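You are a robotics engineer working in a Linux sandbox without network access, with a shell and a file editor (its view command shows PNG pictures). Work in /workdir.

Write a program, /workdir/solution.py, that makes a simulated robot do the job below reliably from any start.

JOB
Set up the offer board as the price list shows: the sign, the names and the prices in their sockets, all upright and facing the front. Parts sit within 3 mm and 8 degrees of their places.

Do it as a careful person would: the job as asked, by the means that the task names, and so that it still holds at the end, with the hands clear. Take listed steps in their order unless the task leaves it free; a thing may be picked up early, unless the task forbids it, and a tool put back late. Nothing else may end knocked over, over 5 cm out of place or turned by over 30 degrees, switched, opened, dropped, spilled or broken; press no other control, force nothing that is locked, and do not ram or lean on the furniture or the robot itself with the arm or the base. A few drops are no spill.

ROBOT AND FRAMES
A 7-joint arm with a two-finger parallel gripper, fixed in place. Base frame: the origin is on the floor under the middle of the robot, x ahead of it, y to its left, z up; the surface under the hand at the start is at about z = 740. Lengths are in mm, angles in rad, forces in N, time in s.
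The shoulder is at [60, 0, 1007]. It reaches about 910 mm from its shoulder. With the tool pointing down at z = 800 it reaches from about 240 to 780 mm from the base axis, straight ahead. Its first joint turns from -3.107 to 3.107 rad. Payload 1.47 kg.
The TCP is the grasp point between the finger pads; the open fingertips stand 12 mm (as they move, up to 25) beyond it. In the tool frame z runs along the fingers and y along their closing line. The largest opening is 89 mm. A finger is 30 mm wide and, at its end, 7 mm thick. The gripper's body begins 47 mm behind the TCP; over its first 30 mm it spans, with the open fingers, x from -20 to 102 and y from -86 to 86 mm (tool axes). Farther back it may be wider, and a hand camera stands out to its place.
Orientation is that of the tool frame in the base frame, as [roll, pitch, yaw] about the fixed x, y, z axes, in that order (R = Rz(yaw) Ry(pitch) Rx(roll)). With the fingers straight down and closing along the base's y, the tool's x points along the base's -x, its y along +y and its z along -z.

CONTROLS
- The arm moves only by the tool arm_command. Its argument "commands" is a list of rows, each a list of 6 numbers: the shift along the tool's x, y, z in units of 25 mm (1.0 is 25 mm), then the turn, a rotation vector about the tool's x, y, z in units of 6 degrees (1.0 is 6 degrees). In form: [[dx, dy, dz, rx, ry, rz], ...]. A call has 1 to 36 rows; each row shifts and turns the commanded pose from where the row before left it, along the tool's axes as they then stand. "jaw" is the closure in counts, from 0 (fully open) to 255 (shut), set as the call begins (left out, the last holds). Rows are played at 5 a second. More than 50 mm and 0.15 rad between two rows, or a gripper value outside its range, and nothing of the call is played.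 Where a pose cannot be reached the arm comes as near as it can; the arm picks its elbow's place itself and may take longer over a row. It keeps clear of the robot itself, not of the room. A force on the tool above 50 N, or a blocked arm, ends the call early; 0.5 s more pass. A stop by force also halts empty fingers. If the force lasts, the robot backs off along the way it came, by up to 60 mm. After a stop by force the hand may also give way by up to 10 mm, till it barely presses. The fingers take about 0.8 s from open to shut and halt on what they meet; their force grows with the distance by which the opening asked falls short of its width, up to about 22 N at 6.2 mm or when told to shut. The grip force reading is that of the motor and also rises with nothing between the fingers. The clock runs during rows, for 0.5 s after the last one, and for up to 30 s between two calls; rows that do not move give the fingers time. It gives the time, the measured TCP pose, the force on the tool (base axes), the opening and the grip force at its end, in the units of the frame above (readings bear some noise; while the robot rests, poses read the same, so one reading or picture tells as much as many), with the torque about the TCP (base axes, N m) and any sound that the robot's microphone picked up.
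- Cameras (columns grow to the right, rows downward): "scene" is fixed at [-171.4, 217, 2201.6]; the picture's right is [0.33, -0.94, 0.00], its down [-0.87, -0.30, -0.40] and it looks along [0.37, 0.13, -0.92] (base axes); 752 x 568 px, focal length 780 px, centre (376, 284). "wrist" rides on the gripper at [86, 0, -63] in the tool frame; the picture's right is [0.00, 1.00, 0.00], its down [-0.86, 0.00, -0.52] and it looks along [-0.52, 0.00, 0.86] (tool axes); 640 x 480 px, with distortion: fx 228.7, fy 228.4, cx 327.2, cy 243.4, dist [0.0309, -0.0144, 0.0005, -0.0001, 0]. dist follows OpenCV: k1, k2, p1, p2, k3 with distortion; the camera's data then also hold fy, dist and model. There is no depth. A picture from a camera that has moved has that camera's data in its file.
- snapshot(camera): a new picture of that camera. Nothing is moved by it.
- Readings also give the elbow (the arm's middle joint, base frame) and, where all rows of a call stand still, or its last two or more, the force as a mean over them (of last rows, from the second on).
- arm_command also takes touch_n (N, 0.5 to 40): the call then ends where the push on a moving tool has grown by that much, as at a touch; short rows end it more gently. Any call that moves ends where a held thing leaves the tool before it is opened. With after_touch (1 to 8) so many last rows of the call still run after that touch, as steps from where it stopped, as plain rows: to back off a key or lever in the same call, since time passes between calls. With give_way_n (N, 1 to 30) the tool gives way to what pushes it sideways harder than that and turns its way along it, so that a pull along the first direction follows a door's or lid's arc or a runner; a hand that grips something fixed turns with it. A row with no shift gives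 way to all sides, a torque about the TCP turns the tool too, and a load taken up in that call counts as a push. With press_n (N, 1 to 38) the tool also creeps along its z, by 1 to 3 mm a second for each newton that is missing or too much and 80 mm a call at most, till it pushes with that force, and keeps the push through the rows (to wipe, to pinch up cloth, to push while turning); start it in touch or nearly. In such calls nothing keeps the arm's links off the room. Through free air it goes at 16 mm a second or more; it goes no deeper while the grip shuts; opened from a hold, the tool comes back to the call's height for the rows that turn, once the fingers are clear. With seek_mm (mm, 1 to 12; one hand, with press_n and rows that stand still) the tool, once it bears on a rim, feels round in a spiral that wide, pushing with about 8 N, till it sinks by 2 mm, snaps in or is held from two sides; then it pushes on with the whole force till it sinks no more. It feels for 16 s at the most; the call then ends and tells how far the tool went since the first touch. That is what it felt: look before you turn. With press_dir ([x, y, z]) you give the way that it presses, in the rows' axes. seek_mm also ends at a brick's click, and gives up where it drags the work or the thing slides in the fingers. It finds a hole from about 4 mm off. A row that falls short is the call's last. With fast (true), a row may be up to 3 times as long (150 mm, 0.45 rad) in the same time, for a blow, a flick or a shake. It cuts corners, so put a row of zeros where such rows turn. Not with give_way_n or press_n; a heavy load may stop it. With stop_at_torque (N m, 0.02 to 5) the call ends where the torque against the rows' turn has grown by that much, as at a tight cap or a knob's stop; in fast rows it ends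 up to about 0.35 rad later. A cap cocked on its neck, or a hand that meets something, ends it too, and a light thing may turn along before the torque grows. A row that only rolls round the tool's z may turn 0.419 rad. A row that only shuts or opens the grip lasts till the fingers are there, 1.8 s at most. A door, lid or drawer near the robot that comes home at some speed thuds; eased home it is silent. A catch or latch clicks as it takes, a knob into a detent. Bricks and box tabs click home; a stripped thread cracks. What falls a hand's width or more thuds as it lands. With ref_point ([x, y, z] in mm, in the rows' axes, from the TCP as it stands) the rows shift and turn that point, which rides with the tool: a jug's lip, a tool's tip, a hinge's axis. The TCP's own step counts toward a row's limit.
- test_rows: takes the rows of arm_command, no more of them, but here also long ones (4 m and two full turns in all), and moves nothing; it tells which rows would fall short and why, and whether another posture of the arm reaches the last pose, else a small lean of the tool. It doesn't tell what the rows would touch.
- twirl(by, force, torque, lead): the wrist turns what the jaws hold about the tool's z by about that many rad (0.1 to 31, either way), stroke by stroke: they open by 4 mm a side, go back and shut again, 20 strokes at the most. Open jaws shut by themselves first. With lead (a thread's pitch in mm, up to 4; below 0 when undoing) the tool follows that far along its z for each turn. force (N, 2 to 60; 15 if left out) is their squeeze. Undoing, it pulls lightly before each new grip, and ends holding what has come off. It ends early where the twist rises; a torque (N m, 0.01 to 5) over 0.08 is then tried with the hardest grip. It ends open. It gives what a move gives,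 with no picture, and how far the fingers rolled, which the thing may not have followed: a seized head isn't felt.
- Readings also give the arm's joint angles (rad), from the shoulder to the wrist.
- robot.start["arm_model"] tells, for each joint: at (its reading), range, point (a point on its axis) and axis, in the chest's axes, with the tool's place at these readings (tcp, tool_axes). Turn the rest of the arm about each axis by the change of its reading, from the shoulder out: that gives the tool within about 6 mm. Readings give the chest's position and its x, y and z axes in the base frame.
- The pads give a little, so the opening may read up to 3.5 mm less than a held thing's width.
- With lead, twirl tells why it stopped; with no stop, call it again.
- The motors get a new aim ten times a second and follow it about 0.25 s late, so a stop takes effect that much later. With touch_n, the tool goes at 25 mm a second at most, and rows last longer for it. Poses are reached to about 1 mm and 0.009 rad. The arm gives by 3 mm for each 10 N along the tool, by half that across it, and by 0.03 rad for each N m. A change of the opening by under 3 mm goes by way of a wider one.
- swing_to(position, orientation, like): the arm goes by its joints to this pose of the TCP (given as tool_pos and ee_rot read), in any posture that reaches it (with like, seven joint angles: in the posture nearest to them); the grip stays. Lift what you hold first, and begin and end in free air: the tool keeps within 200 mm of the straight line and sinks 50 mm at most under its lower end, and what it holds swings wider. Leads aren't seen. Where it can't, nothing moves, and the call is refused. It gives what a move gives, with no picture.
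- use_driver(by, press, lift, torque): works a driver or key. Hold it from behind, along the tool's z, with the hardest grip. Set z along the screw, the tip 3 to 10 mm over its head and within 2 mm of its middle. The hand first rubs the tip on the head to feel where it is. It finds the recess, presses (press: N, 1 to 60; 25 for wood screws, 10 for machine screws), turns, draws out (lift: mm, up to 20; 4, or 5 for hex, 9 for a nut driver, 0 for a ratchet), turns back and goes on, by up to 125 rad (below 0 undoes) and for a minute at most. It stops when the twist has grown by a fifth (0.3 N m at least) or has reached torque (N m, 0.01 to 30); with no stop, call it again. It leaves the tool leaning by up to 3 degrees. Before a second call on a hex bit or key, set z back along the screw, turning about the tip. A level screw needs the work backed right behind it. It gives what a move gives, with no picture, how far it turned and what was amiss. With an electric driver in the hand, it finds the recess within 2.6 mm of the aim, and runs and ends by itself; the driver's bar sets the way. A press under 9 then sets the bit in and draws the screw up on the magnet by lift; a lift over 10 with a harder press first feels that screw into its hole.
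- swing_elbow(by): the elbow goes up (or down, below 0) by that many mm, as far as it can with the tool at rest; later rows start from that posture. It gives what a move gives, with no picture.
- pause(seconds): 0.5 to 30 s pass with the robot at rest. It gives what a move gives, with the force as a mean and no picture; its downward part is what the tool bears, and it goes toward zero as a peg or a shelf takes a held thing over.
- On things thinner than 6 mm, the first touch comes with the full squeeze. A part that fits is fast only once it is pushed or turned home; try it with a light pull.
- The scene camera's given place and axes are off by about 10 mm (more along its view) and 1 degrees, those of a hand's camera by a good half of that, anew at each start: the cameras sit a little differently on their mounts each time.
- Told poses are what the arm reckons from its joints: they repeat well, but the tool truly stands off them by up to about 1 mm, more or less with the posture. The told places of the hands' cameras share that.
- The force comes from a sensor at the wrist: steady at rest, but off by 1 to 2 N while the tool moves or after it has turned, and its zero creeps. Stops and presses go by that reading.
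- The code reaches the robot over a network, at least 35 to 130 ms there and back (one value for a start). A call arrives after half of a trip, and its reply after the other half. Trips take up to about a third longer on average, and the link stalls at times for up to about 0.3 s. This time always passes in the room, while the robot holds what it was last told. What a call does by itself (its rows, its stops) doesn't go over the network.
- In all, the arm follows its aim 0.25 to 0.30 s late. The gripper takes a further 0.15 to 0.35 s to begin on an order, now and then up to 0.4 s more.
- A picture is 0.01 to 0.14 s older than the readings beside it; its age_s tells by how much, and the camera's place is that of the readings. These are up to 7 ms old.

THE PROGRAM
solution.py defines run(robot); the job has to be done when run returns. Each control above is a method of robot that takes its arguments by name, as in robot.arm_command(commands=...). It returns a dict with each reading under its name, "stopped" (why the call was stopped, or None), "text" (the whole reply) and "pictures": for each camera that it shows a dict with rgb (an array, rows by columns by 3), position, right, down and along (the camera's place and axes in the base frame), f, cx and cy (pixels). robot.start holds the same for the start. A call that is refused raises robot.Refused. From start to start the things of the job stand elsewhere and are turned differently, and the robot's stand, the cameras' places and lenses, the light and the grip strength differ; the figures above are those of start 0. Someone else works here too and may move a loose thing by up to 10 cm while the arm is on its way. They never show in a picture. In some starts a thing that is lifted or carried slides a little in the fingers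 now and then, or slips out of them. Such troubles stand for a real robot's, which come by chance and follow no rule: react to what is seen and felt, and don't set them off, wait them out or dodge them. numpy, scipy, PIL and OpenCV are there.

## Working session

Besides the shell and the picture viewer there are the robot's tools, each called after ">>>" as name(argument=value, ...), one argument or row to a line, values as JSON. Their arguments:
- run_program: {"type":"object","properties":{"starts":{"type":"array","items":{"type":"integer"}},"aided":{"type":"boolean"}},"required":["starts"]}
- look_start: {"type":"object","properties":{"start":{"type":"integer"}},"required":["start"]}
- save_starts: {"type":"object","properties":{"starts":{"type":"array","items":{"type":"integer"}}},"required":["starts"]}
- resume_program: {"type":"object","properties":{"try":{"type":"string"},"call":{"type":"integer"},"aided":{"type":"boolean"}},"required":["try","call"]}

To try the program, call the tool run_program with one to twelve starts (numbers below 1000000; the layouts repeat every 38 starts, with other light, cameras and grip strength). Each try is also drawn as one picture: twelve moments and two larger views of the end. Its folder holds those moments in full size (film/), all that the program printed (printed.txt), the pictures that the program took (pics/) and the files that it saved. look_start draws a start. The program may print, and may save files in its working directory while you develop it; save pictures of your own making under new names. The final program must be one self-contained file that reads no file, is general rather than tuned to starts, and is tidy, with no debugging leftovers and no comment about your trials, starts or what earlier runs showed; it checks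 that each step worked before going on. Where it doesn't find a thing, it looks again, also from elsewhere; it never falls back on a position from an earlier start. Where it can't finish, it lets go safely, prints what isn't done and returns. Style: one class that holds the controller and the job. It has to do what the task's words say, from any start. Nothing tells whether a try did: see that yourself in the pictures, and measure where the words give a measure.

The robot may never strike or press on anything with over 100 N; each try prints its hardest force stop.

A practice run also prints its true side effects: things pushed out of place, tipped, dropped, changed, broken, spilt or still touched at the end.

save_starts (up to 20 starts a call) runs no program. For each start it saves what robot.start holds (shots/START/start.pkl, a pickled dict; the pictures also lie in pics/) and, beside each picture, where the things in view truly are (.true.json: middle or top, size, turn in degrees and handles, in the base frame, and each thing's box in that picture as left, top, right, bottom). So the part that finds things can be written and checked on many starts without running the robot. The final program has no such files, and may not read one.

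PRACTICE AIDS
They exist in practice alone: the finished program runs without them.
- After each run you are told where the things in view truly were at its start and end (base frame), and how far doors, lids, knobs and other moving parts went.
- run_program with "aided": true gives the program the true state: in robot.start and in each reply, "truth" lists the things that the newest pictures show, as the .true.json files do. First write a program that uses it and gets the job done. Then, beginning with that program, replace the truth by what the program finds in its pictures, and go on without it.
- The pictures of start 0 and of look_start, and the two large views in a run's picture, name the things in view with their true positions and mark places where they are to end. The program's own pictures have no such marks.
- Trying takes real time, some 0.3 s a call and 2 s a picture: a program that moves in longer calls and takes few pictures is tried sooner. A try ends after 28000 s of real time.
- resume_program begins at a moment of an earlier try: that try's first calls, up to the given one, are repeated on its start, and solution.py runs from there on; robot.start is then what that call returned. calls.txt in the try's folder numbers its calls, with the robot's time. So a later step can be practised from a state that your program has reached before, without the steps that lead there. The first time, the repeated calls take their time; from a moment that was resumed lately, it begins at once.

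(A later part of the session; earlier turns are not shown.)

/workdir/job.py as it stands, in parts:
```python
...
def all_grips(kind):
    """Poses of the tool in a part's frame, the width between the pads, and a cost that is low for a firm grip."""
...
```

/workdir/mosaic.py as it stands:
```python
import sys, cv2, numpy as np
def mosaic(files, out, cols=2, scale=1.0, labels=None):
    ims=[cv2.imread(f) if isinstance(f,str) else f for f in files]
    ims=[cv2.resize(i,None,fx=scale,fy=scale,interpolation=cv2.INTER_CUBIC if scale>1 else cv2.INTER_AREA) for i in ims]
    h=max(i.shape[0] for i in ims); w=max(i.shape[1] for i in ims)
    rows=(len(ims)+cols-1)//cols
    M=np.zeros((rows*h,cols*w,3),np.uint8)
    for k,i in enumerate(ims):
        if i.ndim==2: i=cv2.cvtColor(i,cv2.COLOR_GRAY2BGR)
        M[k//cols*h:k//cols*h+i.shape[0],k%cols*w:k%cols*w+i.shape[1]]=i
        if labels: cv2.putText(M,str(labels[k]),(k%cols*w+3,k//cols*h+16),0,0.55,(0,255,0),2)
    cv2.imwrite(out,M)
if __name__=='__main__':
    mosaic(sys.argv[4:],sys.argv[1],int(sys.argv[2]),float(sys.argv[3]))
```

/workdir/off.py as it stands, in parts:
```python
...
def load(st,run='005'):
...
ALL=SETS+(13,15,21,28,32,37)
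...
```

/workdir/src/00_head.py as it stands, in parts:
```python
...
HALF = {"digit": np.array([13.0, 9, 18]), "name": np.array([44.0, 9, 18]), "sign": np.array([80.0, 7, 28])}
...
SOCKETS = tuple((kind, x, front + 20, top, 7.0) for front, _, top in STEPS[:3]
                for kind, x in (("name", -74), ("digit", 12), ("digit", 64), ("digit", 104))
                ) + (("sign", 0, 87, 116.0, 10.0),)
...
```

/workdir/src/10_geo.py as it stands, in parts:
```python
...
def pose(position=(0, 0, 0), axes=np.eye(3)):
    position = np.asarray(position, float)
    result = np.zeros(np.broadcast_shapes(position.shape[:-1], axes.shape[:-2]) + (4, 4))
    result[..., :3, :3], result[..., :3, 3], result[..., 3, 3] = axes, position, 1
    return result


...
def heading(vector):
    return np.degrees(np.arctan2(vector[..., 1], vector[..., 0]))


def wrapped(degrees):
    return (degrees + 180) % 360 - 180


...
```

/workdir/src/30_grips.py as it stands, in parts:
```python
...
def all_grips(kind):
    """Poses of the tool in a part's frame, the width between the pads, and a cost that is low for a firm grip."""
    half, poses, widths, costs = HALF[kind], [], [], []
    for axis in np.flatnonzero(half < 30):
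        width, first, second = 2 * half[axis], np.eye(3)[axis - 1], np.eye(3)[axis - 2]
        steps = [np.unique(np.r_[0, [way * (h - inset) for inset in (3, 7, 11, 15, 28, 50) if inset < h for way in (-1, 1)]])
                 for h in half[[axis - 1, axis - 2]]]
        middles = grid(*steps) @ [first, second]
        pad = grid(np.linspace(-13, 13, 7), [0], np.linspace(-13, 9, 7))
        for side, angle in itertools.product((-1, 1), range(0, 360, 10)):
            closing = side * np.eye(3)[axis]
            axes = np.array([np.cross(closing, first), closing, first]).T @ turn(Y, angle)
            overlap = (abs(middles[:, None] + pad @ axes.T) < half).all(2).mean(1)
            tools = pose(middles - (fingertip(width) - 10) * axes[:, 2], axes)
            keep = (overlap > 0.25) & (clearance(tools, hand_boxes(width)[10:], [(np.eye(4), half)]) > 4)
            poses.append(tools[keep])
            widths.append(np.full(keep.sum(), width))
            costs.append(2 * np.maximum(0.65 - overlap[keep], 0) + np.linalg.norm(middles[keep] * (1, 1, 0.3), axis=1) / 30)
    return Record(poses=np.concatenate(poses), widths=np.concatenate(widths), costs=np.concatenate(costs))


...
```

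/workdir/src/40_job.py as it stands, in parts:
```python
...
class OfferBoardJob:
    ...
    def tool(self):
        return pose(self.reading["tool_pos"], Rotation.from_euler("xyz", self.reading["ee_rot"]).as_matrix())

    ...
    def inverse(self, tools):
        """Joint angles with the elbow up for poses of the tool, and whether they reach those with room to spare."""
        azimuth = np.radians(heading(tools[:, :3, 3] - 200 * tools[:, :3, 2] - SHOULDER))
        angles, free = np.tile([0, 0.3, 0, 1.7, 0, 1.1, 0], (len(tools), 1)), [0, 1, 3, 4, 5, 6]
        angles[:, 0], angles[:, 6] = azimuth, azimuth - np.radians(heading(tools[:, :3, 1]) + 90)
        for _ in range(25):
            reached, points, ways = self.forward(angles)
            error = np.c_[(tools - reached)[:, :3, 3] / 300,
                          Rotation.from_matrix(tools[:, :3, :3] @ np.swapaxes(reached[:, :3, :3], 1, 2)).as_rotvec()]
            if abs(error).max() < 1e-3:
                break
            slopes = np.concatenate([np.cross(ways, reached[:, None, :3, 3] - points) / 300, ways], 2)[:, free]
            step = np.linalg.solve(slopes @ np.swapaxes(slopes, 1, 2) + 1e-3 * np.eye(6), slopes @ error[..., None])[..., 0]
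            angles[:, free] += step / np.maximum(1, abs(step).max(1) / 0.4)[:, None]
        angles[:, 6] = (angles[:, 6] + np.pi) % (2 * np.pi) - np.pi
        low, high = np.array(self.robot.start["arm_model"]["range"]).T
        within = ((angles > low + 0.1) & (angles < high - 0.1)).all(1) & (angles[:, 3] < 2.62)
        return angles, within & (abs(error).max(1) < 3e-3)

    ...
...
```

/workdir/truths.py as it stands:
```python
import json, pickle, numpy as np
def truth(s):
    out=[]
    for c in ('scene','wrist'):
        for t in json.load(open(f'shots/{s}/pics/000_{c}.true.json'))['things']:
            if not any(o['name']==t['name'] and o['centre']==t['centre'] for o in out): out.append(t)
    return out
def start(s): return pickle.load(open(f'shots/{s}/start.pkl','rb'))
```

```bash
        if len(rows) > 36 or "would fall short" not in self.robot.test_rows(commands=rows):
            self.play(rows)
        if apart(self.tool, goal) > (4, 0) or apart(self.tool, goal)[1] > 2:
            self.log("swing fallback", np.round(apart(self.tool, goal)), len(rows))  # DEV
            high = self.route(goal, angles[0])[:, 2, 3].max() + 50
            self.move(shifted(self.tool, (high - self.tool[2, 3]) * Z))
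            self.swing(shifted(goal, (high - goal[2, 3]) * Z))
            self.move(goal, goal)

    def swing(self, goal):
        low, high = np.array(self.robot.start["arm_model"]["range"]).T
        self.reading = self.robot.swing_to(position=goal[:3, 3].tolist(),
                                           orientation=Rotation.from_matrix(goal[:3, :3]).as_euler("xyz").tolist(),
                                           like=np.clip(self.inverse(goal[None])[0][0], low, high).tolist())
        if self.reading["stopped"]:
            raise RuntimeError(f"the arm was stopped: {self.reading['stopped']}")

    # ------------------------------------------------------------ what stands on the table

    def furniture(self):
        """The board, the price list and the basket, as boxes."""
        boxes = [] if self.board is None else board_boxes(self.board)
        if self.stand is not None:
            boxes += [box(self.stand @ SHEET, (-SHEET_HALF_WIDTH - 3, -3, -12), (SHEET_HALF_WIDTH + 3, SHEET_HEIGHT + 3, 3)),
                      box(self.stand, (-SHEET_HALF_WIDTH, 60, 0), (SHEET_HALF_WIDTH, 190, 100))]
        if self.basket is not None:
            x, y, z = BASKET
            boxes += [box(self.basket, (-x - 2, -y - 2, 0), (x + 2, y + 2, z + 3)),
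                      box(self.basket, (25 - x, 25 - y, 0), (x - 25, y - 25, z + 55))]
        return boxes

    def part_boxes(self, but=None):
        return [(part.pose, HALF[part.kind]) for part in self.parts if part is not but]

    def obstacles(self, but=None):
        boxes = [box(pose(self.table_z * Z), (-1500, -1500, -50), (1500, 1500, 0))] + self.furniture() + self.part_boxes(but)
        if self.board is not None:
            boxes += [(self.board @ pose(peg), np.full(3, 3.5)) for peg in PEGS]
        for tray in self.trays:
            x, y = tray.half
            boxes.append(box(tray.pose, (-x, -y, 0), (x, y, TRAY_FLOOR)))
            for side in (-1, 1):
                boxes += [box(tray.pose, (side * x, -y, 0), (side * (x - 5), y, TRAY_RIM)),
                          box(tray.pose, (-x, side * y, 0), (x, side * (y - 5), TRAY_RIM))]
        return boxes

    def airspace(self):
        """Room that a travelling hand keeps out of, as things may have been moved since they were seen."""
        boxes = [box(pose(self.table_z * Z), (-1500, -1500, 0), (1500, 1500, 48))]
        if self.board is not None:
            boxes.append(box(self.board, (-BOARD_HALF_WIDTH - 50, -120, 0), (BOARD_HALF_WIDTH + 50, 150, STEPS[3][2])))
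        return boxes

    def ground(self, point):
        """The height of the table or the tray at a place."""
        inside = any((abs(apply(np.linalg.inv(tray.pose), point)[:2]) < tray.half).all() for tray in self.trays)
        return self.table_z + TRAY_FLOOR * inside

    def socket_pose(self, socket, board=None):
        kind, x, y, top, depth = SOCKETS[socket]
        return (self.board if board is None else board) @ pose((x, y, top - depth + HALF[kind][2]))

    def seated(self, socket):
        return next((part for part in self.parts if part.socket == socket), None)

    # ------------------------------------------------------------ seeing

    def snapshot(self):
        view = make_view(self.robot.snapshot(camera="wrist")["pictures"]["wrist"], self.tool, self.reading["grip_width"])
        self.aim_view(view)
        return view

    def aim_view(self, view):
        """Gives the view the camera's calibrated pose and masks the hand."""
        view.pose = view.told @ self.mount
        hand = hand_boxes(view.opening, view.tool)[:10] + [box(view.tool, (-26, -51, -53), (28, 51, -47))]
        view.valid = view.framed & ~cover(view, hand, 1.5 if self.calibrated else 8)

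    def look(self):
        """Takes a picture and brings the board and the parts up to date with it."""
        view = self.snapshot()
        self.study(view)
        return view

    def study(self, view):
        view.maps = colours(view, wood_tint(view, self.wood))
        view.board = self.track_board(view)
        for kind in ("sign", "name", "digit"):
            self.track_parts(view, kind)

    def hiders(self, view, but=None):
        held = [] if self.held is None else [(view.tool @ self.held.in_hand, HALF[self.held.kind] + 3)]
        return self.part_boxes(but) + held

    def vantage(self, point, way, distance):
        """A pose from which the camera sees a point from a given side, or None."""
        azimuth = heading(point - SHOULDER)
        axes = np.array([tool_axes(azimuth + yaw, tilt) for yaw in range(-150, 151, 30) for tilt in (-15, 0, 15, 30, 45, 60)])
        tools = pose(point + distance * unit(way) - axes @ CAMERA, axes)
        sight = -unit(way) @ axes
        inward, aside = np.degrees(np.arctan2(-sight[:, 0], sight[:, 2])), np.degrees(np.arcsin(sight[:, 1]))
        obstacles = self.obstacles() + self.airspace()
        good, angles = self.reachable(tools, obstacles)
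        good &= (inward > -2) & (inward < 32) & (abs(aside) < 36) & (clearance(tools, self.carried(OPEN), obstacles) > 15)
        cost = abs(angles - self.reading["joint angles"]).sum(1) + abs(angles[:, 6]) / 2 + np.hypot(inward - 20, aside) / 20
        return tools[np.where(good, cost, np.inf).argmin()] if good.any() else None

    def look_at(self, point, way, distance):
        """Looks at a point from a given side, or from higher up and nearer the robot if that cannot be done."""
        homeward = unit((SHOULDER - point) * (1, 1, 0))
        for extra, drawn in ((0, 0), (40, 0), (40, 0.3), (90, 0.3), (90, 0.7), (160, 0.7), (220, 1.5)):
            tool = self.vantage(point, unit(way) + drawn * (homeward + Z), distance + extra)
            if tool is not None:
                self.travel(tool)
                return self.look()
        raise RuntimeError("there is no place to look from")

    # ------------------------------------------------------------ seeing the board

    def search_board(self, view, middle, reach, yaws):
        light = np.log(cv2.GaussianBlur(view.rgb.max(2), (0, 0), 1.0) + 4.0) - 4
        held = self.hiders(view)[len(self.parts):]
        image = np.dstack([np.ones_like(light), light, light ** 2]) * (view.valid & ~cover(view, held))[..., None]
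        filled = {part.socket for part in self.parts}
        return sweep(lambda points: sample(image, project(view, points)), board_pattern(filled), board_score,
                     (*middle[:2], self.table_z), reach, 5, yaws)

    def fit_board(self, view, start, spread, reaches):
        hiders = self.hiders(view)[len(self.parts):] + [
            (part.pose if part.socket is None else self.socket_pose(part.socket, start), HALF[part.kind]) for part in self.parts]
        return fit_pose(start, [view], [shade(view)], lambda _, frame: board_edges(view, frame, hiders), spread, reaches)

    def locate_board(self, view, near=None):
        """The board's pose in one view, searched for widely, or None."""
        if near is None:
            _, x, y, yaw = self.search_board(view, on_level(view, (320, 170), self.table_z)[0], 380, range(0, 360, 6))
        else:
            _, x, y, yaw = self.search_board(view, near[:3, 3], 140, heading(near[:3, 0]) + np.arange(-48, 49, 4))
        _, x, y, yaw = self.search_board(view, (x, y), 15, yaw + np.arange(-6, 6.1, 1.5))
        lean = 0.002 if self.calibrated else 0.01
        board, support, count = self.fit_board(view, level_pose(x, y, self.table_z, yaw),
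                                               (10, 10, 1 if self.calibrated else 10, lean, lean, 0.1), (7, 7, 5, 4, 3, 2, 1.5))
        return board if support > 0.6 and count > 80 else None

    def track_board(self, view):
        """The board's pose as this view shows it, or None. If it has been moved, the parts in it go along."""
        if len(board_edges(view, self.board, self.hiders(view)).points) < 40:
            return None
        board, support, count = self.fit_board(view, self.board, (3, 3, 1, 0.002, 0.002, 0.02), (5, 4, 3, 2, 1.5))
        self.log("  board", round(support, 2), count, step_between(self.board, board) * [1, 1, 1, 57, 57, 57])  # DEV
        if support < 0.6:
            board = self.locate_board(view, self.board)
            self.log("  board searched", board if board is None else step_between(self.board, board) * [1, 1, 1, 57, 57, 57])  # DEV
            if board is None:
                return None
        overhead = np.linalg.norm((view.pose - board)[:2, 3]) < 220
        if overhead or apart(board, self.board)[0] > 8:
            self.board = level_pose(*board[:2, 3], self.table_z, heading(board[:3, 0]))
            for part in self.parts:
                if part.socket is not None:
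                    part.pose = self.socket_pose(part.socket)
        return board

    def calibrate(self, sightings):
        """Finds the camera's true place on the hand from (view, pose of the board in it). Tells whether they agree."""
        targets = []
        for view, board in sightings:
            edges = board_edges(view, board, [])
            offset, contrast, slope = match_edges(view, shade(view), edges, 1.5)
            local, seen = (apply(np.linalg.inv(frame), edges.points) for frame in (board, view.pose))
            weight = np.sqrt(edge_weights(offset, contrast, 1.5) * 100 / len(offset))
            targets.append((view.told, local, seen, slope @ view.pose[:3, :3], offset, weight))
        start = level_pose(*sightings[-1][1][:2, 3], self.table_z, heading(sightings[-1][1][:3, 0]))

        def misfit(values):
            board, errors = nudged(start, np.r_[values[6:9], 0, 0, values[9]]), []
            for told, local, seen, slope, offset, weight in targets:
                moved = apply(np.linalg.inv(told @ nudged(self.mount, values)) @ board, local)
                errors.append((np.sum((moved * seen[:, 2:] / moved[:, 2:] - seen) * slope, 1) - offset) * weight)
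            return np.r_[np.concatenate(errors), values[8] * 1.5, values[:6] / (10, 10, 10, 0.01, 0.01, 0.01)]

        fit = least_squares(misfit, np.zeros(10), x_scale="jac")
        self.log("calibrate", len(sightings), np.sqrt(np.mean(fit.fun ** 2)).round(2), fit.x[:6] * [1, 1, 1, 1e3, 1e3, 1e3])  # DEV
        if np.sqrt(np.mean(fit.fun ** 2)) > 0.35:
            return False
        self.mount, self.calibrated = nudged(self.mount, fit.x), True
        self.board = nudged(start, np.r_[fit.x[6:9], 0, 0, fit.x[9]])
        self.table_z = self.board[2, 3]
        return True

    # ------------------------------------------------------------ seeing the parts

    @staticmethod
    def share_in_sight(view, frame, kind, hiders):
        points = apply(frame, PART_EDGES[kind][:, 0] * 0.8)
        points = points[points[:, 2] >= frame[2, 3]]
        return np.mean(in_sight(view, points) & ~screened(points, view.pose[:3, 3], hiders))

    def fit_part(self, view, kind, start, hiders):
        """Fits a resting part to a view. Gives the pose and a score, of nearly 2 at best."""
        up = abs(start[2, :3])
        start = shifted(start, (self.ground(start[:3, 3]) + up @ HALF[kind] - start[2, 3]) * Z)
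        frame, support, _ = fit_pose(start, [view], [view.plain], lambda _, frame: part_edges(view, frame, kind, hiders),
                                     np.r_[6 - 5.7 * up, 0.003 + 0.2 * up], (4, 3, 2, 2, 1.5))
        return levelled(frame), support + outline_scores(view, view.image, kind, frame[:3, :3], frame[None, :3, 3])[0]

    def note(self, part, view, frame, score, hiders):
        """Adds a sighting to what is known of a part: its pose, its label and which way round it is."""
        frame = min((frame @ flip for flip in FLIPS), key=lambda other: apart(part.pose, other)[1])
        distance = np.linalg.norm((frame - view.pose)[:3, 3])
        if distance < 1.3 * part.distance or apart(part.pose, frame)[0] > 5:
            part.pose, part.distance, part.score = frame, distance, score
        if score > 1.3:
            part.votes += read_part(view, frame, part.kind, hiders)
        votes = part.votes + 0.1 * np.array([[(part.pose @ flip)[2, 2]] for flip in FLIPS])
        flip, label = np.unravel_index(votes.argmax(), votes.shape)
        part.pose, part.votes = part.pose @ FLIPS[flip], part.votes[np.arange(4) ^ flip]
        sure = part.votes[0, label] > 0.8 and part.votes[0, label] - np.delete(part.votes, label).max() > 0.45
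        part.label = LABELS[part.kind][label] if sure else None

    def track_parts(self, view, kind):
        """Refits the loose parts of a kind, forgets those that are gone, and adds those that are new."""
        view.image = cv2.GaussianBlur(np.dstack([getattr(view.maps, kind), view.maps.bright]), (0, 0), 1.0)
        view.plain = shade(view, PLAIN_CHANNELS[kind])
        furniture, doubted = self.furniture(), []
        for part in [part for part in self.parts if part.kind == kind and part.socket is None]:
            hiders = furniture + self.hiders(view, part)
            distance = np.linalg.norm((part.pose - view.pose)[:3, 3])
            if distance > 600 or self.share_in_sight(view, part.pose, kind, hiders) < 0.8:
                continue
            frame, score = self.fit_part(view, kind, part.pose, hiders)
            colour = sample(view.image, project(view, apply(part.pose, PART_EDGES[kind][:, 0] * 0.7)))[:, 0].mean()
            if score > (1.3 if part.label else 1.55):
                self.note(part, view, frame, score, hiders)
            elif colour < 0.15 or distance < max(1.1 * part.distance, 240):
                doubted.append(part)
        self.parts = [part for part in self.parts if not any(part is other for other in doubted)]
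        for frame, score in self.new_sightings(view, kind):
            part = next((old for old in doubted if min(sum(apart(old.pose @ flip, frame)) for flip in FLIPS) < 15), None)
            if part is None:
                part = Record(kind=kind, pose=frame, votes=np.zeros((4, len(LABELS[kind]))), distance=np.inf, socket=None, looks=0)
                part.looks = max([old.looks for old in doubted if apart(old.pose, frame)[0] < 25], default=0)
            doubted = [old for old in doubted if old is not part]
            part.distance = np.inf
            self.note(part, view, frame, score, furniture + self.hiders(view))
            self.parts.append(part)
            self.log("  new", kind, part.label, self.show(part.pose), round(score, 2), round(part.distance))  # DEV
        for part in doubted:  # DEV
            self.log("  gone", kind, part.label, self.show(part.pose))  # DEV

    def new_sightings(self, view, kind):
        """Yields the pose and the score of each part that a patch of unexplained colour shows."""
        maps, level = view.maps, self.table_z + HALF[kind][2]
        seeds = {"sign": maps.red, "name": maps.white, "digit": maps.digit}[kind] > 0.5
        seeds = cv2.morphologyEx(seeds.astype(np.uint8), cv2.MORPH_CLOSE, np.ones((3, 3))) > 0
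        seeds &= view.valid & ~cover(view, self.furniture(), 4) & ~cover(view, self.hiders(view), 5)
        count, patches, stats, _ = cv2.connectedComponentsWithStats(seeds.astype(np.uint8))
        for index in sorted(range(1, count), key=lambda index: -stats[index, cv2.CC_STAT_AREA])[:40]:
            patch = (patches == index) & ~cover(view, self.hiders(view), 5)
            for _ in range(4):
                pixels = np.argwhere(patch)[:, ::-1]
                if len(pixels) < 12:
                    break
                middle = on_level(view, np.median(pixels, 0), level)[0]
                area = abs(np.linalg.det(np.diff(project(view, middle + [X, 0 * X, Y]), axis=0)))
                share = len(pixels) / area / (4 * HALF[kind][0] * HALF[kind][1])
                if not 0.3 < share < 25 or not self.on_table(view, middle, kind):
                    break
                if kind == "digit" and maps.red[patch].mean() > 0.7:
                    break
                hiders = self.furniture() + self.hiders(view)
                spread = pixels + np.r_[project(view, middle) - project(view, middle + HALF[kind][2] * Z)] * (kind == "name")
                starts = search_part(view, view.image, kind, np.r_[pixels, spread], self.ground(middle))
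                frame, score = max((self.fit_part(view, kind, start, hiders) for start in starts),
                                   key=lambda fit: fit[1] + 0.15 * abs(fit[0][2, 2]))
                whole = self.share_in_sight(view, frame, kind, hiders) > 0.8
                if not whole or score < 0.9 or box_gaps(frame[None], HALF[kind][None], *map(np.array, zip(*hiders))).min() < -6:
                    break
                yield frame, score
                patch &= ~cover(view, [(frame, HALF[kind])], 5)

    def on_table(self, view, point, kind):
        """Whether a place is within reach, near enough to be seen well, and has the table or a tray round it."""
        if not 150 < np.linalg.norm((point - SHOULDER)[:2]) < 950 or np.linalg.norm(point - view.pose[:3, 3]) > 750:
            return False
        ring = np.r_[point[:2], self.table_z] + turn(Z, np.arange(0, 360, 15)) @ X * (HALF[kind][0] + 25)
        ring = ring[in_sight(view, ring) & ~screened(ring + Z, view.pose[:3, 3], self.furniture())]
        wood = sample(view.maps.wood, project(view, ring)) > 0.5
        return len(ring) > 3 and np.mean(wood | [self.ground(other) > self.table_z for other in ring]) > 0.3

    # ------------------------------------------------------------ getting to know the table

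    def survey_view(self, radius, azimuth, z, tilt):
        self.swing(pose(polar(radius, azimuth, z), tool_axes(azimuth, tilt)))
        self.views.append(self.snapshot())
        return self.views[-1]

    def find_furniture(self):
        for view in self.views:
            self.aim_view(view)
            view.maps = colours(view, wood_tint(view, self.wood))
        middle, hiders = np.r_[self.board[:2, 3], self.table_z], board_boxes(self.board)
        self.stand, self.basket = find_list(self.views, middle, hiders), find_basket(self.views, middle, hiders)
        self.trays = [tray for tray in (find_tray(self.views, colour, middle, hiders) for colour in TRAYS) if tray]
        self.log("furniture", [f if f is None else self.show(f) for f in (self.stand, self.basket)], len(self.trays))  # DEV

    def survey(self):
        """Finds the board and the furniture, calibrates the camera, reads the list and finds the parts."""
        self.move(shifted(self.tool, max(1150 - self.tool[2, 3], 0) * Z))
        sightings = []
        for number, (azimuth, tilt) in enumerate(((65, 28), (25, 28), (-15, 28), (-55, 35), (5, 45), (45, 45), (105, 35))):
            if number > 2 and sightings:
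                break
            view = self.survey_view(440, azimuth, 1180, tilt)
            board = self.locate_board(view)
            if board is not None:
                sightings.append((view, board))
                self.board, self.wood = board, wood_tint(view)
        if not sightings:
            raise RuntimeError("the offer board was not found")
        for number, aside in enumerate((-25, 25, 65, -65)):
            self.survey_view(500, heading(self.board[:3, 3] - SHOULDER) + aside, 1200, 58)
            if number > 0:
                self.find_furniture()
                if self.stand is not None and self.basket is not None:
                    break
        self.calibrate_on_board(sightings)
        self.find_furniture()
        self.read_prices()
        for view in self.views:
            if view.tool[2, 0] < 0.75:
                for kind in ("sign", "name", "digit"):
                    self.track_parts(view, kind)

    def calibrate_on_board(self, sightings):
        stations = ((85, 10, 215), (0, 32, 300), (-85, 5, 230), (-150, 0, 250), (-40, 25, 260), (40, 0, 280), (130, 10, 260),
                    (0, 15, 230), (-100, 15, 300), (60, 25, 320))
        for number, (yaw, tilt, height) in enumerate(stations):
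            axes = tool_axes(heading(self.board[:3, 3] - SHOULDER) + yaw, tilt)
            tool = pose(apply(self.board, (0, -20, 58 + height)) - axes @ CAMERA, axes)
            if not self.reachable(tool[None], self.obstacles())[0][0] or clearance(tool[None], self.carried(), self.obstacles()) < 30:
                continue
            self.travel(tool)
            view = self.snapshot()
            board = self.locate_board(view, self.board)
            if board is not None:
                self.board = board
                sightings.append((view, board))
            if number >= 3 and any(self.calibrate(sightings[first:]) for first in range(len(sightings) - 3)):
                return
        raise RuntimeError("the camera could not be calibrated on the board")

    def read_prices(self):
        for aside, distance in ((0, 380), (-25, 330), (25, 330), (None, None)):
            labels = [None] if self.stand is None else read_list(self.views, self.stand)
            if None not in labels:
                self.wanted = labels + list(LABELS["sign"])
                return
            if aside is None or self.stand is None:
                raise RuntimeError("the price list could not be read")
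            way = self.stand[:3, :3] @ turn(Z, aside) @ (0, -1, 1.2)
            self.views.append(self.look_at(apply(self.stand @ SHEET, (0, 140, 0)), way, distance))
            self.find_furniture()

    # ------------------------------------------------------------ finding a part

    def examine(self, part):
        """Looks at a part from where its print is most likely to show."""
        top, front = part.pose[:3, 2], -part.pose[:3, 1]
        printed = front if part.kind == "sign" else top + front * 0.5 * (abs(top[2]) < 0.5 or top[2] < 0)
        aside = printed * (1, 1, 0)
        if np.linalg.norm(aside) < 0.3:
            aside = 0.25 * unit((SHOULDER - part.pose[:3, 3]) * (1, 1, 0))
        way = Z + turn(Z, (0, 30, -30, 180, 90, -90)[part.looks % 6]) @ aside * (0.8 + 0.1 * part.looks)
        part.looks += 1
        self.set_opening(OPEN)
        self.log("examine", part.kind, self.show(part.pose), part.looks)  # DEV
        self.look_at(part.pose[:3, 3], way, 200)

    def find(self, kind, label):
        """A loose part with the label. Unread parts are examined first, then the table is searched anew."""
        searches = [(radius, azimuth) for radius in (420, 640) for azimuth in (0, -35, -70, 35, 70, 100)]
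        while True:
            loose = [part for part in self.parts if part.kind == kind and part.socket is None]
            matches = [part for part in loose if part.label == label]
            if matches:
                return min(matches, key=lambda part: np.linalg.norm((part.pose - self.board)[:2, 3]) - 300 * part.pose[2, 2])
            unread = [part for part in loose if part.label is None and part.looks < 6]
            index = LABELS[kind].index(label)
            if unread:
                self.examine(min(unread, key=lambda part: part.looks - part.votes[:, index].max() + part.votes.max()
                                 - part.score + apart(part.pose, self.tool)[0] / 500))
            elif searches:
                point = polar(*searches.pop(0), self.table_z)
                self.set_opening(OPEN)
                self.look_at(point, Z, 340)
            else:
                raise RuntimeError(f"no part '{label}' was found")

    # ------------------------------------------------------------ planning a move

    def fits(self, tools, openings, obstacles):
        """Which poses the hand reaches and leaves, at the given openings, without touching anything."""
        good = np.zeros(len(tools), bool)
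        for opening in np.unique(openings):
            chosen = np.flatnonzero(openings == opening)
            for way in (tools, backed(tools, 30), shifted(tools, 30 * Z), backed(tools, 70)):
                if len(chosen):
                    chosen = chosen[clearance(way[chosen], hand_boxes(opening), obstacles) > 2]
            good[chosen] = True
        for way in (tools, backed(tools, 70), shifted(tools, 70 * Z)):
            if good.any():
                good[good] = self.reachable(way[good], obstacles)[0]
        return good

    def takes(self, part, frame, costs, skew=0):
        """Yields ways to take a part at a pose, cheapest first and some at a time: grips, tool poses, openings.

        With a skew the pads close at an angle to the part and turn it into line.
        """
        grips, obstacles = all_grips(part.kind), self.obstacles(part)
        order = np.argsort(costs)[:min(np.isfinite(costs).sum(), 1200)]
        for first in range(0, len(order), 60):
            chosen = order[first:first + 60]
            tools = frame @ grips.poses[chosen]
            pads = pose(tools[:, :3, 3] + 15 * tools[:, :3, 2])
            tools = pads @ pose(axes=turn(Z, skew)) @ np.linalg.inv(pads) @ tools
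            span = grips.widths[chosen] / np.cos(np.radians(skew)) + 38 * np.tan(np.radians(abs(skew)))
            roomy = self.fits(tools, span + 18, obstacles)
            good = roomy.copy()
            good[~roomy] = self.fits(tools[~roomy], span[~roomy] + 8, obstacles)
            ranks = np.argsort(costs[chosen] + 0.4 * ~roomy)
            ranks = ranks[good[ranks]]
            if len(ranks):
                yield chosen[ranks], tools[ranks], (span + np.where(roomy, 18, 8))[ranks]

    def first_move(self, part, takes, target):
        """The first of the takes whose grip also serves to set the part down at the target, or None."""
        grips, obstacles = all_grips(part.kind), self.obstacles(part)
        for chosen, tools, openings in takes:
            good = np.flatnonzero(self.fits(target @ grips.poses[chosen], grips.widths[chosen] + 8, obstacles))
            if len(good):
                grip = chosen[good[0]]
                return Record(tool=tools[good[0]], opening=openings[good[0]], grip=grips.poses[grip], width=grips.widths[grip],
                              target=target, socket=None)
        return None

    def resting_costs(self, kind, frame):
        return grip_costs(kind, frame, frame[2, 3] - abs(frame[2, :3]) @ HALF[kind])

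    def socket_costs(self, kind, socket):
        grips = all_grips(kind)
        return 1.5 * grip_costs(kind, self.socket_pose(socket), self.table_z + SOCKETS[socket][3]) + (grips.widths > 20)

    def free_spots(self, part, near):
        """Open places on the table or in a tray, within easy reach, the best first."""
        things = np.concatenate([apply(frame, CORNERS * half) for frame, half in self.obstacles()[1:]])
        hull = cv2.convexHull(things[:, :2].astype(np.float32))
        spots = np.array([polar(radius, azimuth, 0) for radius in range(320, 621, 25) for azimuth in np.arange(-80, 110, 1500 / radius)])
        spots = spots[[cv2.pointPolygonTest(hull, (float(x), float(y)), True) > 40 for x, y, _ in spots]]
        spots[:, 2] = self.table_z + 11
        room = [np.min([box_distance(spots, frame, half) for frame, half in boxes], 0) for boxes in (
            [box for box in self.obstacles(part)[1:] if box[1][2] > TRAY_FLOOR / 2], self.furniture() + self.part_boxes(part))]
        merit = np.minimum(room[1], 110) - np.linalg.norm((spots - near)[:, :2], axis=1) / 8
        merit -= abs(np.linalg.norm((spots - SHOULDER)[:, :2], axis=1) - 460) / 5
        chosen = []
        for index in np.argsort(-merit):
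            if room[0][index] > 32 and all(np.linalg.norm(spots[index] - other) > 60 for other in chosen):
                chosen.append(spots[index])
        return chosen[:8]

    def stops(self, part, axes, near):
        """Yields poses in which a part may be stood down for a new grip."""
        obstacles = [box for box in self.obstacles(part)[1:] if box[1][2] > TRAY_FLOOR / 2]
        for spot in self.free_spots(part, near):
            spot[2] = self.ground(spot) + abs(axes[2]) @ HALF[part.kind]
            for yaw in heading(spot - SHOULDER) + np.array([0, 180, 45, -135, -45, 135, 90, -90]):
                frame = pose(spot, turn(Z, yaw) @ axes)
                if clearance(frame[None], [(np.eye(4), HALF[part.kind])], obstacles)[0] > 15:
                    yield frame

    def plan(self, part, socket):
        """The next move that brings a part nearer to its socket: into it, or else upright, or else onto its end."""
        kind, goal = part.kind, self.socket_pose(socket)
        grips, here, there = all_grips(kind), self.resting_costs(kind, part.pose), self.socket_costs(kind, socket)
        upright = self.resting_costs(kind, np.eye(4))
        for skews in ((0,), (-15, 15, -28, 28), (-40, 40)):
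            for skew in skews:
                move = self.first_move(part, self.takes(part, part.pose, grips.costs + here + there, skew), goal)
                if move is not None:
                    move.socket = socket
                    return move
            for (axes, onward), skew in itertools.product(((RESTS[0], there), (RESTS[2], upright), (RESTS[2].T, upright)), skews):
                between = self.resting_costs(kind, pose(axes=axes))
                takes = list(itertools.islice(self.takes(part, part.pose, grips.costs + here + between, skew), 2))
                if not takes or (axes is not RESTS[0] and part.pose[2, 2] > 0.5):
                    continue
                for stop in self.stops(part, axes, part.pose[:3, 3]):
                    move = self.first_move(part, takes, stop)
                    again = itertools.islice(self.takes(part, stop, grips.costs + between + onward), 2)
                    if move and (self.first_move(part, again, goal) if axes is RESTS[0] else next(again, None)):
                        return move
        raise RuntimeError(f"there is no way to take '{part.label}'")

    # ------------------------------------------------------------ handling a part

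    def approach(self, part, socket):
        """Brings the open hand near a part and gives the move as planned from a fresh look, or None if it is gone."""
        move = self.plan(part, socket)
        for _ in range(3):
            station = backed(move.tool, 70)
            wide = clearance(station[None], hand_boxes(70), self.obstacles())[0] > 6
            self.set_opening(max(move.opening, 70) if wide else move.opening)
            if sum(apart(self.tool, station)) > 25:
                self.travel(station)
            else:
                self.move(station, station)
            self.look()
            if part.label is None or not any(part is other for other in self.parts):
                return None
            move = self.plan(part, socket)
            if sum(apart(self.tool, backed(move.tool, 70))) < 25:
                break
        return move

    def pick(self, part, move):
        station = backed(move.tool, 70)
        if sum(apart(self.tool, station)) > 25:
            self.travel(station)
        self.set_opening(move.opening)
        self.move(backed(move.tool, 55))
        if self.move(move.tool, stride=5, touch_n=6) and apart(self.tool, move.tool)[0] > 2.5:
            self.move(station)
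            raise RuntimeError("the fingers met something on the way to the part")
        self.set_opening(0)
        self.parts = [other for other in self.parts if other is not part]
        self.log("picked", self.reading["grip_width"], move.width)  # DEV
        if abs(self.reading["grip_width"] - move.width + 1.5) > 3.5:
            self.set_opening(move.opening)
            self.move(station)
            raise RuntimeError("the part is not between the pads")
        part.in_hand, part.width, self.held = np.linalg.inv(move.grip), move.width, part
        self.move(shifted(self.tool, 25 * Z), stride=12)

    def check_hold(self, view):
        """Measures how the part lies in the fingers."""
        part = self.held
        closing = abs(part.in_hand[1, :3])
        fingers = [(frame, half - 0.8) for frame, half in hand_boxes(part.width + 1, view.tool)[:10]]
        bare = Record(**{**vars(view), "valid": view.framed})
        start = view.tool @ part.in_hand
        frame, support, count = fit_pose(start, [bare], [shade(view, PLAIN_CHANNELS[part.kind])],
                                         lambda _, frame: held_edges(bare, frame, part.kind, fingers),
                                         np.r_[2 - 1.5 * closing, 0.004 + 0.05 * closing], (6, 4, 3, 2, 2, 1.5))
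        self.log("  hold", round(support, 2), count, step_between(start, frame) * [1, 1, 1, 57, 57, 57])  # DEV
        if support > 0.5:
            part.in_hand = np.linalg.inv(view.tool) @ frame

    def line_up(self, socket):
        """Holds the part just above its socket. Gives its pose when seated, as the last picture shows the board."""
        rise = SOCKETS[socket][4] + 9
        self.travel(shifted(self.socket_pose(socket), rise * Z) @ np.linalg.inv(self.held.in_hand), descend=False)
        for _ in range(6):
            view = self.look()
            self.check_hold(view)
            if view.board is None:
                self.look_at(apply(self.board, (0, -20, 58)), Z, 330)
                self.travel(shifted(self.socket_pose(socket), rise * Z) @ np.linalg.inv(self.held.in_hand), descend=False)
                continue
            seat = self.socket_pose(socket, view.board)
            hover = shifted(seat, rise * Z) @ np.linalg.inv(self.held.in_hand)
            distance, angle = apart(self.tool, hover)
            self.log("  line up", step_between(self.tool, hover) * [1, 1, 1, 57, 57, 57])  # DEV
            if distance < 4 and angle < 3:
                self.move(hover, stride=5)
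                return seat
            if np.linalg.norm((hover - self.tool)[:2, 3]) > 15:
                self.travel(hover, descend=False)
            else:
                self.move(shifted(hover, max((self.tool - hover)[2, 3], 0) * Z), hover, hover, stride=25)
        raise RuntimeError("the part could not be lined up with its socket")

    def lower(self, target, beyond):
        """Lowers the held part until it touches. Gives how far above the target it stands."""
        self.move(shifted(self.tool, ((target - self.tool @ self.held.in_hand)[2, 3] - beyond) * Z), stride=2.5, touch_n=5)
        height = (self.tool @ self.held.in_hand - target)[2, 3]
        self.log("  lowered", round(height, 1), self.reading["stopped"], self.reading["ft_force"])  # DEV
        return height

    def release(self):
        part, self.held = self.held, None
        part.pose, part.distance = levelled(self.tool @ part.in_hand), 300
        self.parts.append(part)
        self.set_opening(part.width + 8)
        self.move(backed(self.tool, 30), backed(self.tool, 70), stride=15)
        return part

    def insert(self, socket):
        for _ in range(4):
            seat = self.line_up(socket)
            if self.lower(seat, 4) < 2.5:
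                part = self.release()
                part.socket, part.pose = socket, self.socket_pose(socket)
                return
            self.move(shifted(self.tool, 10 * Z))
        raise RuntimeError("the part does not go into its socket")

    def stand_down(self, target):
        """Stands the held part on the table or in a tray."""
        self.travel(shifted(target, 25 * Z) @ np.linalg.inv(self.held.in_hand), descend=False)
        self.check_hold(self.look())
        hover = shifted(target, 12 * Z) @ np.linalg.inv(self.held.in_hand)
        self.move(shifted(hover, max((self.tool - hover)[2, 3], 0) * Z), hover, stride=25)
        self.lower(target, 6)
        self.release()

    def serve(self, socket):
        """Makes one move towards filling a socket."""
        part = self.find(SOCKETS[socket][0], self.wanted[socket])
        self.log("serve", socket, part.label, self.show(part.pose))  # DEV
        move = self.approach(part, socket)
        if move is None:
            return
        self.log("move", self.show(part.pose), self.show(move.tool), "opening", round(move.opening), "to", move.socket,  # DEV
                 self.show(move.target @ move.grip), "grip", move.grip[:3, 3])  # DEV
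        self.pick(part, move)
        if move.socket is None:
            self.stand_down(move.target)
        else:
            self.insert(socket)

    def recover(self):
        """After a mishap: rises, puts down what is still held, and looks at what lies below."""
        below = np.r_[self.tool[:2, 3], self.table_z]
        self.move(shifted(self.tool, 40 * Z))
        if self.held is not None:
            raise RuntimeError("still holding")
        self.set_opening(OPEN)
        self.look_at(below, Z, 300)

    def run(self):
        self.survey()
        for socket in range(len(SOCKETS)):
            for _ in range(8):
                if self.seated(socket):
                    break
                try:
                    self.serve(socket)
                except RuntimeError as mishap:
                    print(f"'{self.wanted[socket]}': {mishap}")
                    self.log("MISHAP", mishap)  # DEV
                    self.recover()
        self.set_opening(OPEN)
        self.look_at(apply(self.board, (0, 0, 80)), self.board[:3, :3] @ (0, -0.5, 1), 280)


def run(robot):
    OfferBoardJob(robot).run()
E
cat >> src/24_parts.py <<'E'


def held_edges(view, frame, kind, fingers):
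    """The edges of a part in the fingers."""
    points, along, normals = PART_EDGES[kind][:, 0], PART_EDGES[kind][:, 1], PART_EDGES[kind][:, 2:]
    eye, world = view.pose[:3, 3], apply(frame, points)
    facing = np.einsum("nij,nj->ni", normals, unit((eye - world) @ frame[:3, :3]))
    keep = (facing.max(1) > 0.03) & in_sight(view, world) & ~screened(world, eye, fingers)
    return placed_edges(frame, points, along, normals.sum(1), np.zeros(len(points)), keep)
E
sed -i 's/^OPEN = 88.8/CAMERA = np.array([86.0, 0, -63])\nOPEN = 88.8/' src/00_head.py
cat > dev.py <<'E'


# ---- practice only
import pickle, time, traceback
np.set_printoptions(precision=1, suppress=True, linewidth=200)
def _show(frame):
    a = frame[:3, :3]
    return "[%.0f %.0f %.0f|yaw %.0f up %.2f %.2f %.2f]" % (*frame[:3, 3], heading(a[:, 0]) if abs(a[2, 0]) < .97 else heading(a[:, 1]) - 90, *a[2])
class _Spy:
    def __init__(s, robot): s.r = robot; s.start = robot.start; s.Refused = robot.Refused; s.calls = []; s.out = open('log.txt', 'w', buffering=1); s.time = 0; s.pic = 0
    def __getattr__(s, name):
        def call(**k):
            r = getattr(s.r, name)(**k)
            keep = {a: b for a, b in r.items() if a != 'pictures' or name == 'snapshot'}
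            if name == 'snapshot':
                s.pic += 1
                keep['pictures'] = {c: {**p, 'rgb': cv2.imencode('.png', p['rgb'])[1]} for c, p in r['pictures'].items()}
                print('-- picture', s.pic, 'call', len(s.calls) + 1, 't', s.time, file=s.out)
            s.calls.append((name, k, keep)); s.time = r.get('time', s.time)
            if r.get('stopped') and 'touch_n' not in k: print('STOPPED', name, r['stopped'], file=s.out)
            if 'would fall short' in r: print('SHORT', r['would fall short'], file=s.out)
            extra = [l for l in r.get('text', '').split('\n') if 'sound' in l or 'heard' in l]
            if extra: print('SOUND', extra, file=s.out)
            return r
        return call
def run(robot):
    spy = _Spy(robot)
    OfferBoardJob.log = lambda self, *a: print(*a, file=spy.out)
    OfferBoardJob.show = staticmethod(_show)
    t = time.process_time()
    try:
        OfferBoardJob(spy).run()
    except Exception:
        print(traceback.format_exc()[-700:]); print(traceback.format_exc(), file=spy.out)
    print('cpu %.0f s, robot %.0f s, %d pictures' % (time.process_time() - t, spy.time, spy.pic))
    pickle.dump(({a: b for a, b in robot.start.items() if a != 'pictures'}, spy.calls), open('calls.pkl', 'wb'))
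E
cat > build.py <<'E'
import glob,sys,re
src=''.join(open(f).read() for f in sorted(glob.glob('/workdir/src/*.py')))
if len(sys.argv)>1 and sys.argv[1]=='final': src=''.join(l for l in src.splitlines(True) if not l.rstrip().endswith('# DEV'))
else: src+=open('/workdir/dev.py').read()
open('/workdir/solution.py','w').write(src)
compile(src,'solution.py','exec')
E
python - <<'E'
s=open('/workdir/off.py').read()
s=s.replace("def tool_of(r)","""def show(frame):
    a = frame[:3, :3]
    return "[%.0f %.0f %.0f|yaw %.0f up %.2f %.2f %.2f]" % (*frame[:3, 3], heading(a[:, 0]) if abs(a[2, 0]) < .97 else heading(a[:, 1]) - 90, *a[2])
OfferBoardJob.show=staticmethod(show); OfferBoardJob.log=lambda s,*a: print(*a) if getattr(s,'verbose',0) else None
def tool_of(r)""")
open('/workdir/off.py','w').write(s)
E
cat > t13.py <<'E'
from off import *
for st in ALL:
    J=loadc(st); allv=J.views; J.views=[v for v in allv if v.tag in('survey','out')]
    J.find_furniture(); t=time.time()
    def report(tag):
        T={(t['name'],tuple(t['centre'])):t for v in allv[-3:]+allv[:3] for t in v.truth if 'block' in t['name'] or 'sign' in t['name']}
        P=true_parts(st,Record(truth=T.values())); miss=[p.label for p in P if not any(q.kind==p.kind and np.linalg.norm((q.pose-p.pose)[:2,3])<15 for q in J.parts)]
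        extra=[(q.kind,q.label,show(q.pose),round(float(q.score),1)) for q in J.parts if q.label is None and not any(q.kind==p.kind and np.linalg.norm((q.pose-p.pose)[:2,3])<15 for p in P)]
        wrong=[(p.label,q.label,show(q.pose)) for p in P for q in J.parts if q.label and q.kind==p.kind and np.linalg.norm((q.pose-p.pose)[:2,3])<15 and (q.label!=p.label or (apart(q.pose,p.pose)[1]>5 and not p.tilt))]
        print(st,tag,len(J.parts),'read',sum(q.label is not None for q in J.parts),'missing',miss,'extra',extra if tag=='mid' else len(extra),'wrong',wrong,round(time.time()-t,1))
    for v in J.views[:3]:
        for k in ('sign','name','digit'): J.track_parts(v,k)
    report('survey')
    for v in allv:
        if v.tag=='mid': J.study(v)
    report('mid')
    pickle.dump((J.parts,J.stand,J.basket,J.trays),open(f'tmp/world{st}.pkl','wb'))
E
python build.py && python t13.py
```

```text
25 survey 17 read 6 missing [] extra 0 wrong [] 3.4
25 mid 17 read 16 missing [] extra [] wrong [] 5.5
22 survey 17 read 4 missing [] extra 0 wrong [] 3.9
22 mid 17 read 14 missing [] extra [] wrong [] 5.8
6 survey 16 read 2 missing ['SUGAR', '3'] extra 2 wrong [] 4.1
6 mid 17 read 15 missing [] extra [] wrong [] 8.3
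19 survey 15 read 4 missing ['SPECIAL OFFER', 'SUGAR'] extra 0 wrong [] 4.0
19 mid 18 read 17 missing [] extra [('digit', None, '[453 859 749|yaw 34 up 0.00 1.00 0.00]', 1.2)] wrong [] 9.1
7 survey 17 read 9 missing [] extra 0 wrong [] 4.1
7 mid 17 read 17 missing [] extra [] wrong [] 7.1
18 survey 17 read 5 missing ['SPECIAL OFFER'] extra 1 wrong [] 4.1
18 mid 17 read 17 missing [] extra [] wrong [] 8.0
14 survey 19 read 3 missing [] extra 2 wrong [] 4.4
14 mid 18 read 15 missing [] extra [('digit', None, '[345 763 750|yaw 91 up -0.00 1.00 0.00]', 1.2)] wrong [] 8.8
3 survey 15 read 4 missing ['SOY SAUCE', '7'] extra 0 wrong [] 3.6
3 mid 17 read 17 missing [] extra [] wrong [] 7.8
13 survey 17 read 0 missing [] extra 1 wrong [] 3.4
13 mid 17 read 15 missing [] extra [] wrong [] 6.5
15 survey 15 read 0 missing ['3'] extra 2 wrong [] 3.1
15 mid 17 read 16 missing [] extra [] wrong [] 6.6
21 survey 16 read 0 missing ['VINEGAR'] extra 1 wrong [] 3.5
21 mid 17 read 15 missing [] extra [] wrong [] 7.2
28 survey 17 read 1 missing [] extra 2 wrong [] 3.3
28 mid 17 read 16 missing [] extra [] wrong [] 6.1
32 survey 16 read 0 missing ['0'] extra 1 wrong [] 3.2
32 mid 17 read 16 missing [] extra [] wrong [] 6.0
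37 survey 17 read 2 missing [] extra 1 wrong [] 3.3
37 mid 17 read 17 missing [] extra [] wrong [] 5.2
```

```bash
cd /workdir
cat > t14.py <<'E'
from off import *
WANT=['SUGAR','3','6','0','OYSTER SAUCE','5','8','0','SOY SAUCE','7','9','5','SPECIAL OFFER']
def tilt(t): return round(np.degrees(np.arctan2(t[2,0],-t[2,2])))
t=time.time(); print([len(all_grips(k).costs) for k in HALF],time.time()-t)
for st in ALL:
    J=OfferBoardJob(types.SimpleNamespace(start=start(st))); J.mount,J.board,J.table_z=pickle.load(open(f'/workdir/tmp/cal{st}.pkl','rb'))
    J.parts,J.stand,J.basket,J.trays=pickle.load(open(f'tmp/world{st}.pkl','rb')); out=[]; t0=time.time()
    for s,w in enumerate(WANT):
        c=[p for p in J.parts if p.label==w and p.socket is None] or [p for p in J.parts if p.label is None and p.kind==SOCKETS[s][0] and p.score>1.3]
        if not c: out.append(w+':none'); continue
        p=c[0]; o=w[:3]+':'
        for k in range(4):
            try: m=J.plan(p,s)
            except RuntimeError as e: o+='FAIL'+show(p.pose); break
            sk=wrapped(heading(m.tool[:3,1])-heading((p.pose@m.grip)[:3,1]))
            o+=f'({tilt(m.tool)},{tilt(m.target@m.grip)}'+(f' w{m.width:.0f}' if m.width>20 else '')+(f' sk{sk:.0f}' if abs(sk)>1 else '')+(' tight' if m.opening<m.width+10 else '')+')'; p.pose=m.target
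            if m.socket is not None: p.socket=s; break
        if not o.endswith(':(0,0)'): out.append(o)
    print(st,round(time.time()-t0,1),' '.join(out))
E
python t14.py
```

```text
[10296, 8912, 7144] 0.2374274730682373
25 2.2 6:(-20,-20) OYS:(-30,-30) 8:(-30,-30) 0:(10,10) 5:(50,50)
22 0.9 3:(0,0 tight) OYS:(10,10) 8:(10,10) 0:FAIL[440 123 750|yaw -64 up -0.00 1.00 0.00] 7:(10,10) 9:(20,20) 5:FAIL[440 123 750|yaw -64 up -0.00 1.00 0.00]
6 2.1 SUG:FAIL[260 322 749|yaw 97 up -0.00 -1.00 0.00] 3:(-20,-20) 6:(-10,-10 w26 tight) 0:(40,40) 5:(0,0 w26) 0:(30,30) 7:(-30,-30) 9:(-10,-10 w26)
19 4.6 SUG:(40,40 sk-28) OYS:FAIL[97 741 749|yaw 45 up 0.00 -1.00 -0.00] SOY:(10,10) 9:(0,0 w26) SPE:(20,20)
7 1.6 SUG:(20,20) 0:(-20,-20 w26)(0,0) OYS:(10,10) SOY:(10,10) SPE:(20,20)
18 3.4 SUG:(-10,-10) 3:(0,0 w26) 0:(0,0 w26)(0,0) OYS:(10,10) 8:(0,0 w26) SOY:(-20,-20)(10,10) SPE:(40,40)
14 1.4 3:(10,10) OYS:(-10,-10) 0:FAIL[357 214 750|yaw -135 up 0.00 1.00 -0.00] 7:(-20,-20 w26)
3 1.5 SUG:(10,10) 3:(10,10 tight) 9:(-20,-20) 5:(-30,-30)
13 1.1 3:(10,10 w26) OYS:FAIL[57 442 749|yaw 110 up 0.00 -1.00 -0.00] 5:(10,10)
15 4.3 6:(-10,-10 w26 tight) 0:(-20,-20) SOY:(30,30) 9:(10,10 w26) 5:(-30,-30)(0,0)
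21 1.7 3:(30,30 w26) 6:(10,10 w26 tight) SPE:(30,30)
28 2.8 3:(-10,-10) 0:(-30,-30) 5:(30,30 sk-15) 5:(10,10)
32 2.3 3:(-20,-20) 6:(-20,-20) 0:(-10,-10 tight) OYS:(-20,-20)(0,0) 8:(40,40) 9:(0,0 w26) 5:(-10,-10)
37 1.6 3:(10,10) 5:(-20,-20 tight) 8:(20,20 w26) SOY:(40,40)
```

```bash
cd /workdir && python - <<'E'
s=open('src/30_grips.py').read()
s=s.replace("for inset in (3, 7, 11, 15, 28, 50) if","for inset in (-5.5, -3.5, 0, 3, 7, 11, 15, 28, 50) if").replace("overlap > 0.25","overlap > 0.22")
open('src/30_grips.py','w').write(s)
s=open('src/40_job.py').read()
s=s.replace(" & (angles[:, 3] < 2.62)"," & (angles[:, 3] < 2.8)")
open('src/40_job.py','w').write(s)
E
python t14.py
```

```text
[25630, 19044, 15344] 0.45778870582580566
25 1.5 6:(10,10) 8:(-20,-20) 5:(30,30)
22 1.5 3:(0,0 tight) 0:(-20,70 w26 sk15)(0,0) 7:(10,10) 9:(-20,-20)
6 1.4 SUG:(-20,70 w36 tight)(50,-40) 0:(10,10) 5:(0,0 w26) 0:(-20,-20) 7:(-20,-20) 9:(-10,-10 w26 tight)
19 8.1 SUG:(40,40 sk-28) OYS:(50,-40 w36 tight)(-40,50)(-10,-10) SOY:(10,10) 9:(0,0 w26) SPE:(20,20)
7 1.4 SUG:(20,20) 0:(-10,-10 w26) OYS:(-10,-10) SOY:(10,10) SPE:(20,20)
18 3.7 SUG:(-10,-10) 3:(0,0 w26) 0:(0,0 tight) OYS:(10,10) 8:(0,0 w26) SOY:(-20,-20)(10,10) SPE:(40,40)
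14 1.2 0:(-40,50 w26)(0,0) 7:(-20,-20)
3 1.0 SUG:(10,10)
13 1.5 3:(10,10 w26) OYS:(-30,60 w36)(-50,40)
15 1.1 0:(-10,-10) SOY:(-10,-10) 5:(-20,-20)
21 2.3 3:(30,30 w26) 6:(10,10 w26 tight) SPE:(30,30)
28 3.4 0:(-30,-30) 5:(30,30 sk-15) 5:(10,10)
32 1.2 3:(-20,-20) 6:(-10,-10) 8:(20,20) 9:(0,0 w26) 5:(-10,-10)
37 2.5 3:(10,10) 5:(-20,-20 tight) 8:(20,20 w26) SOY:(40,40)
```

```bash
cd /workdir && python build.py
```

```text
(no output)
```

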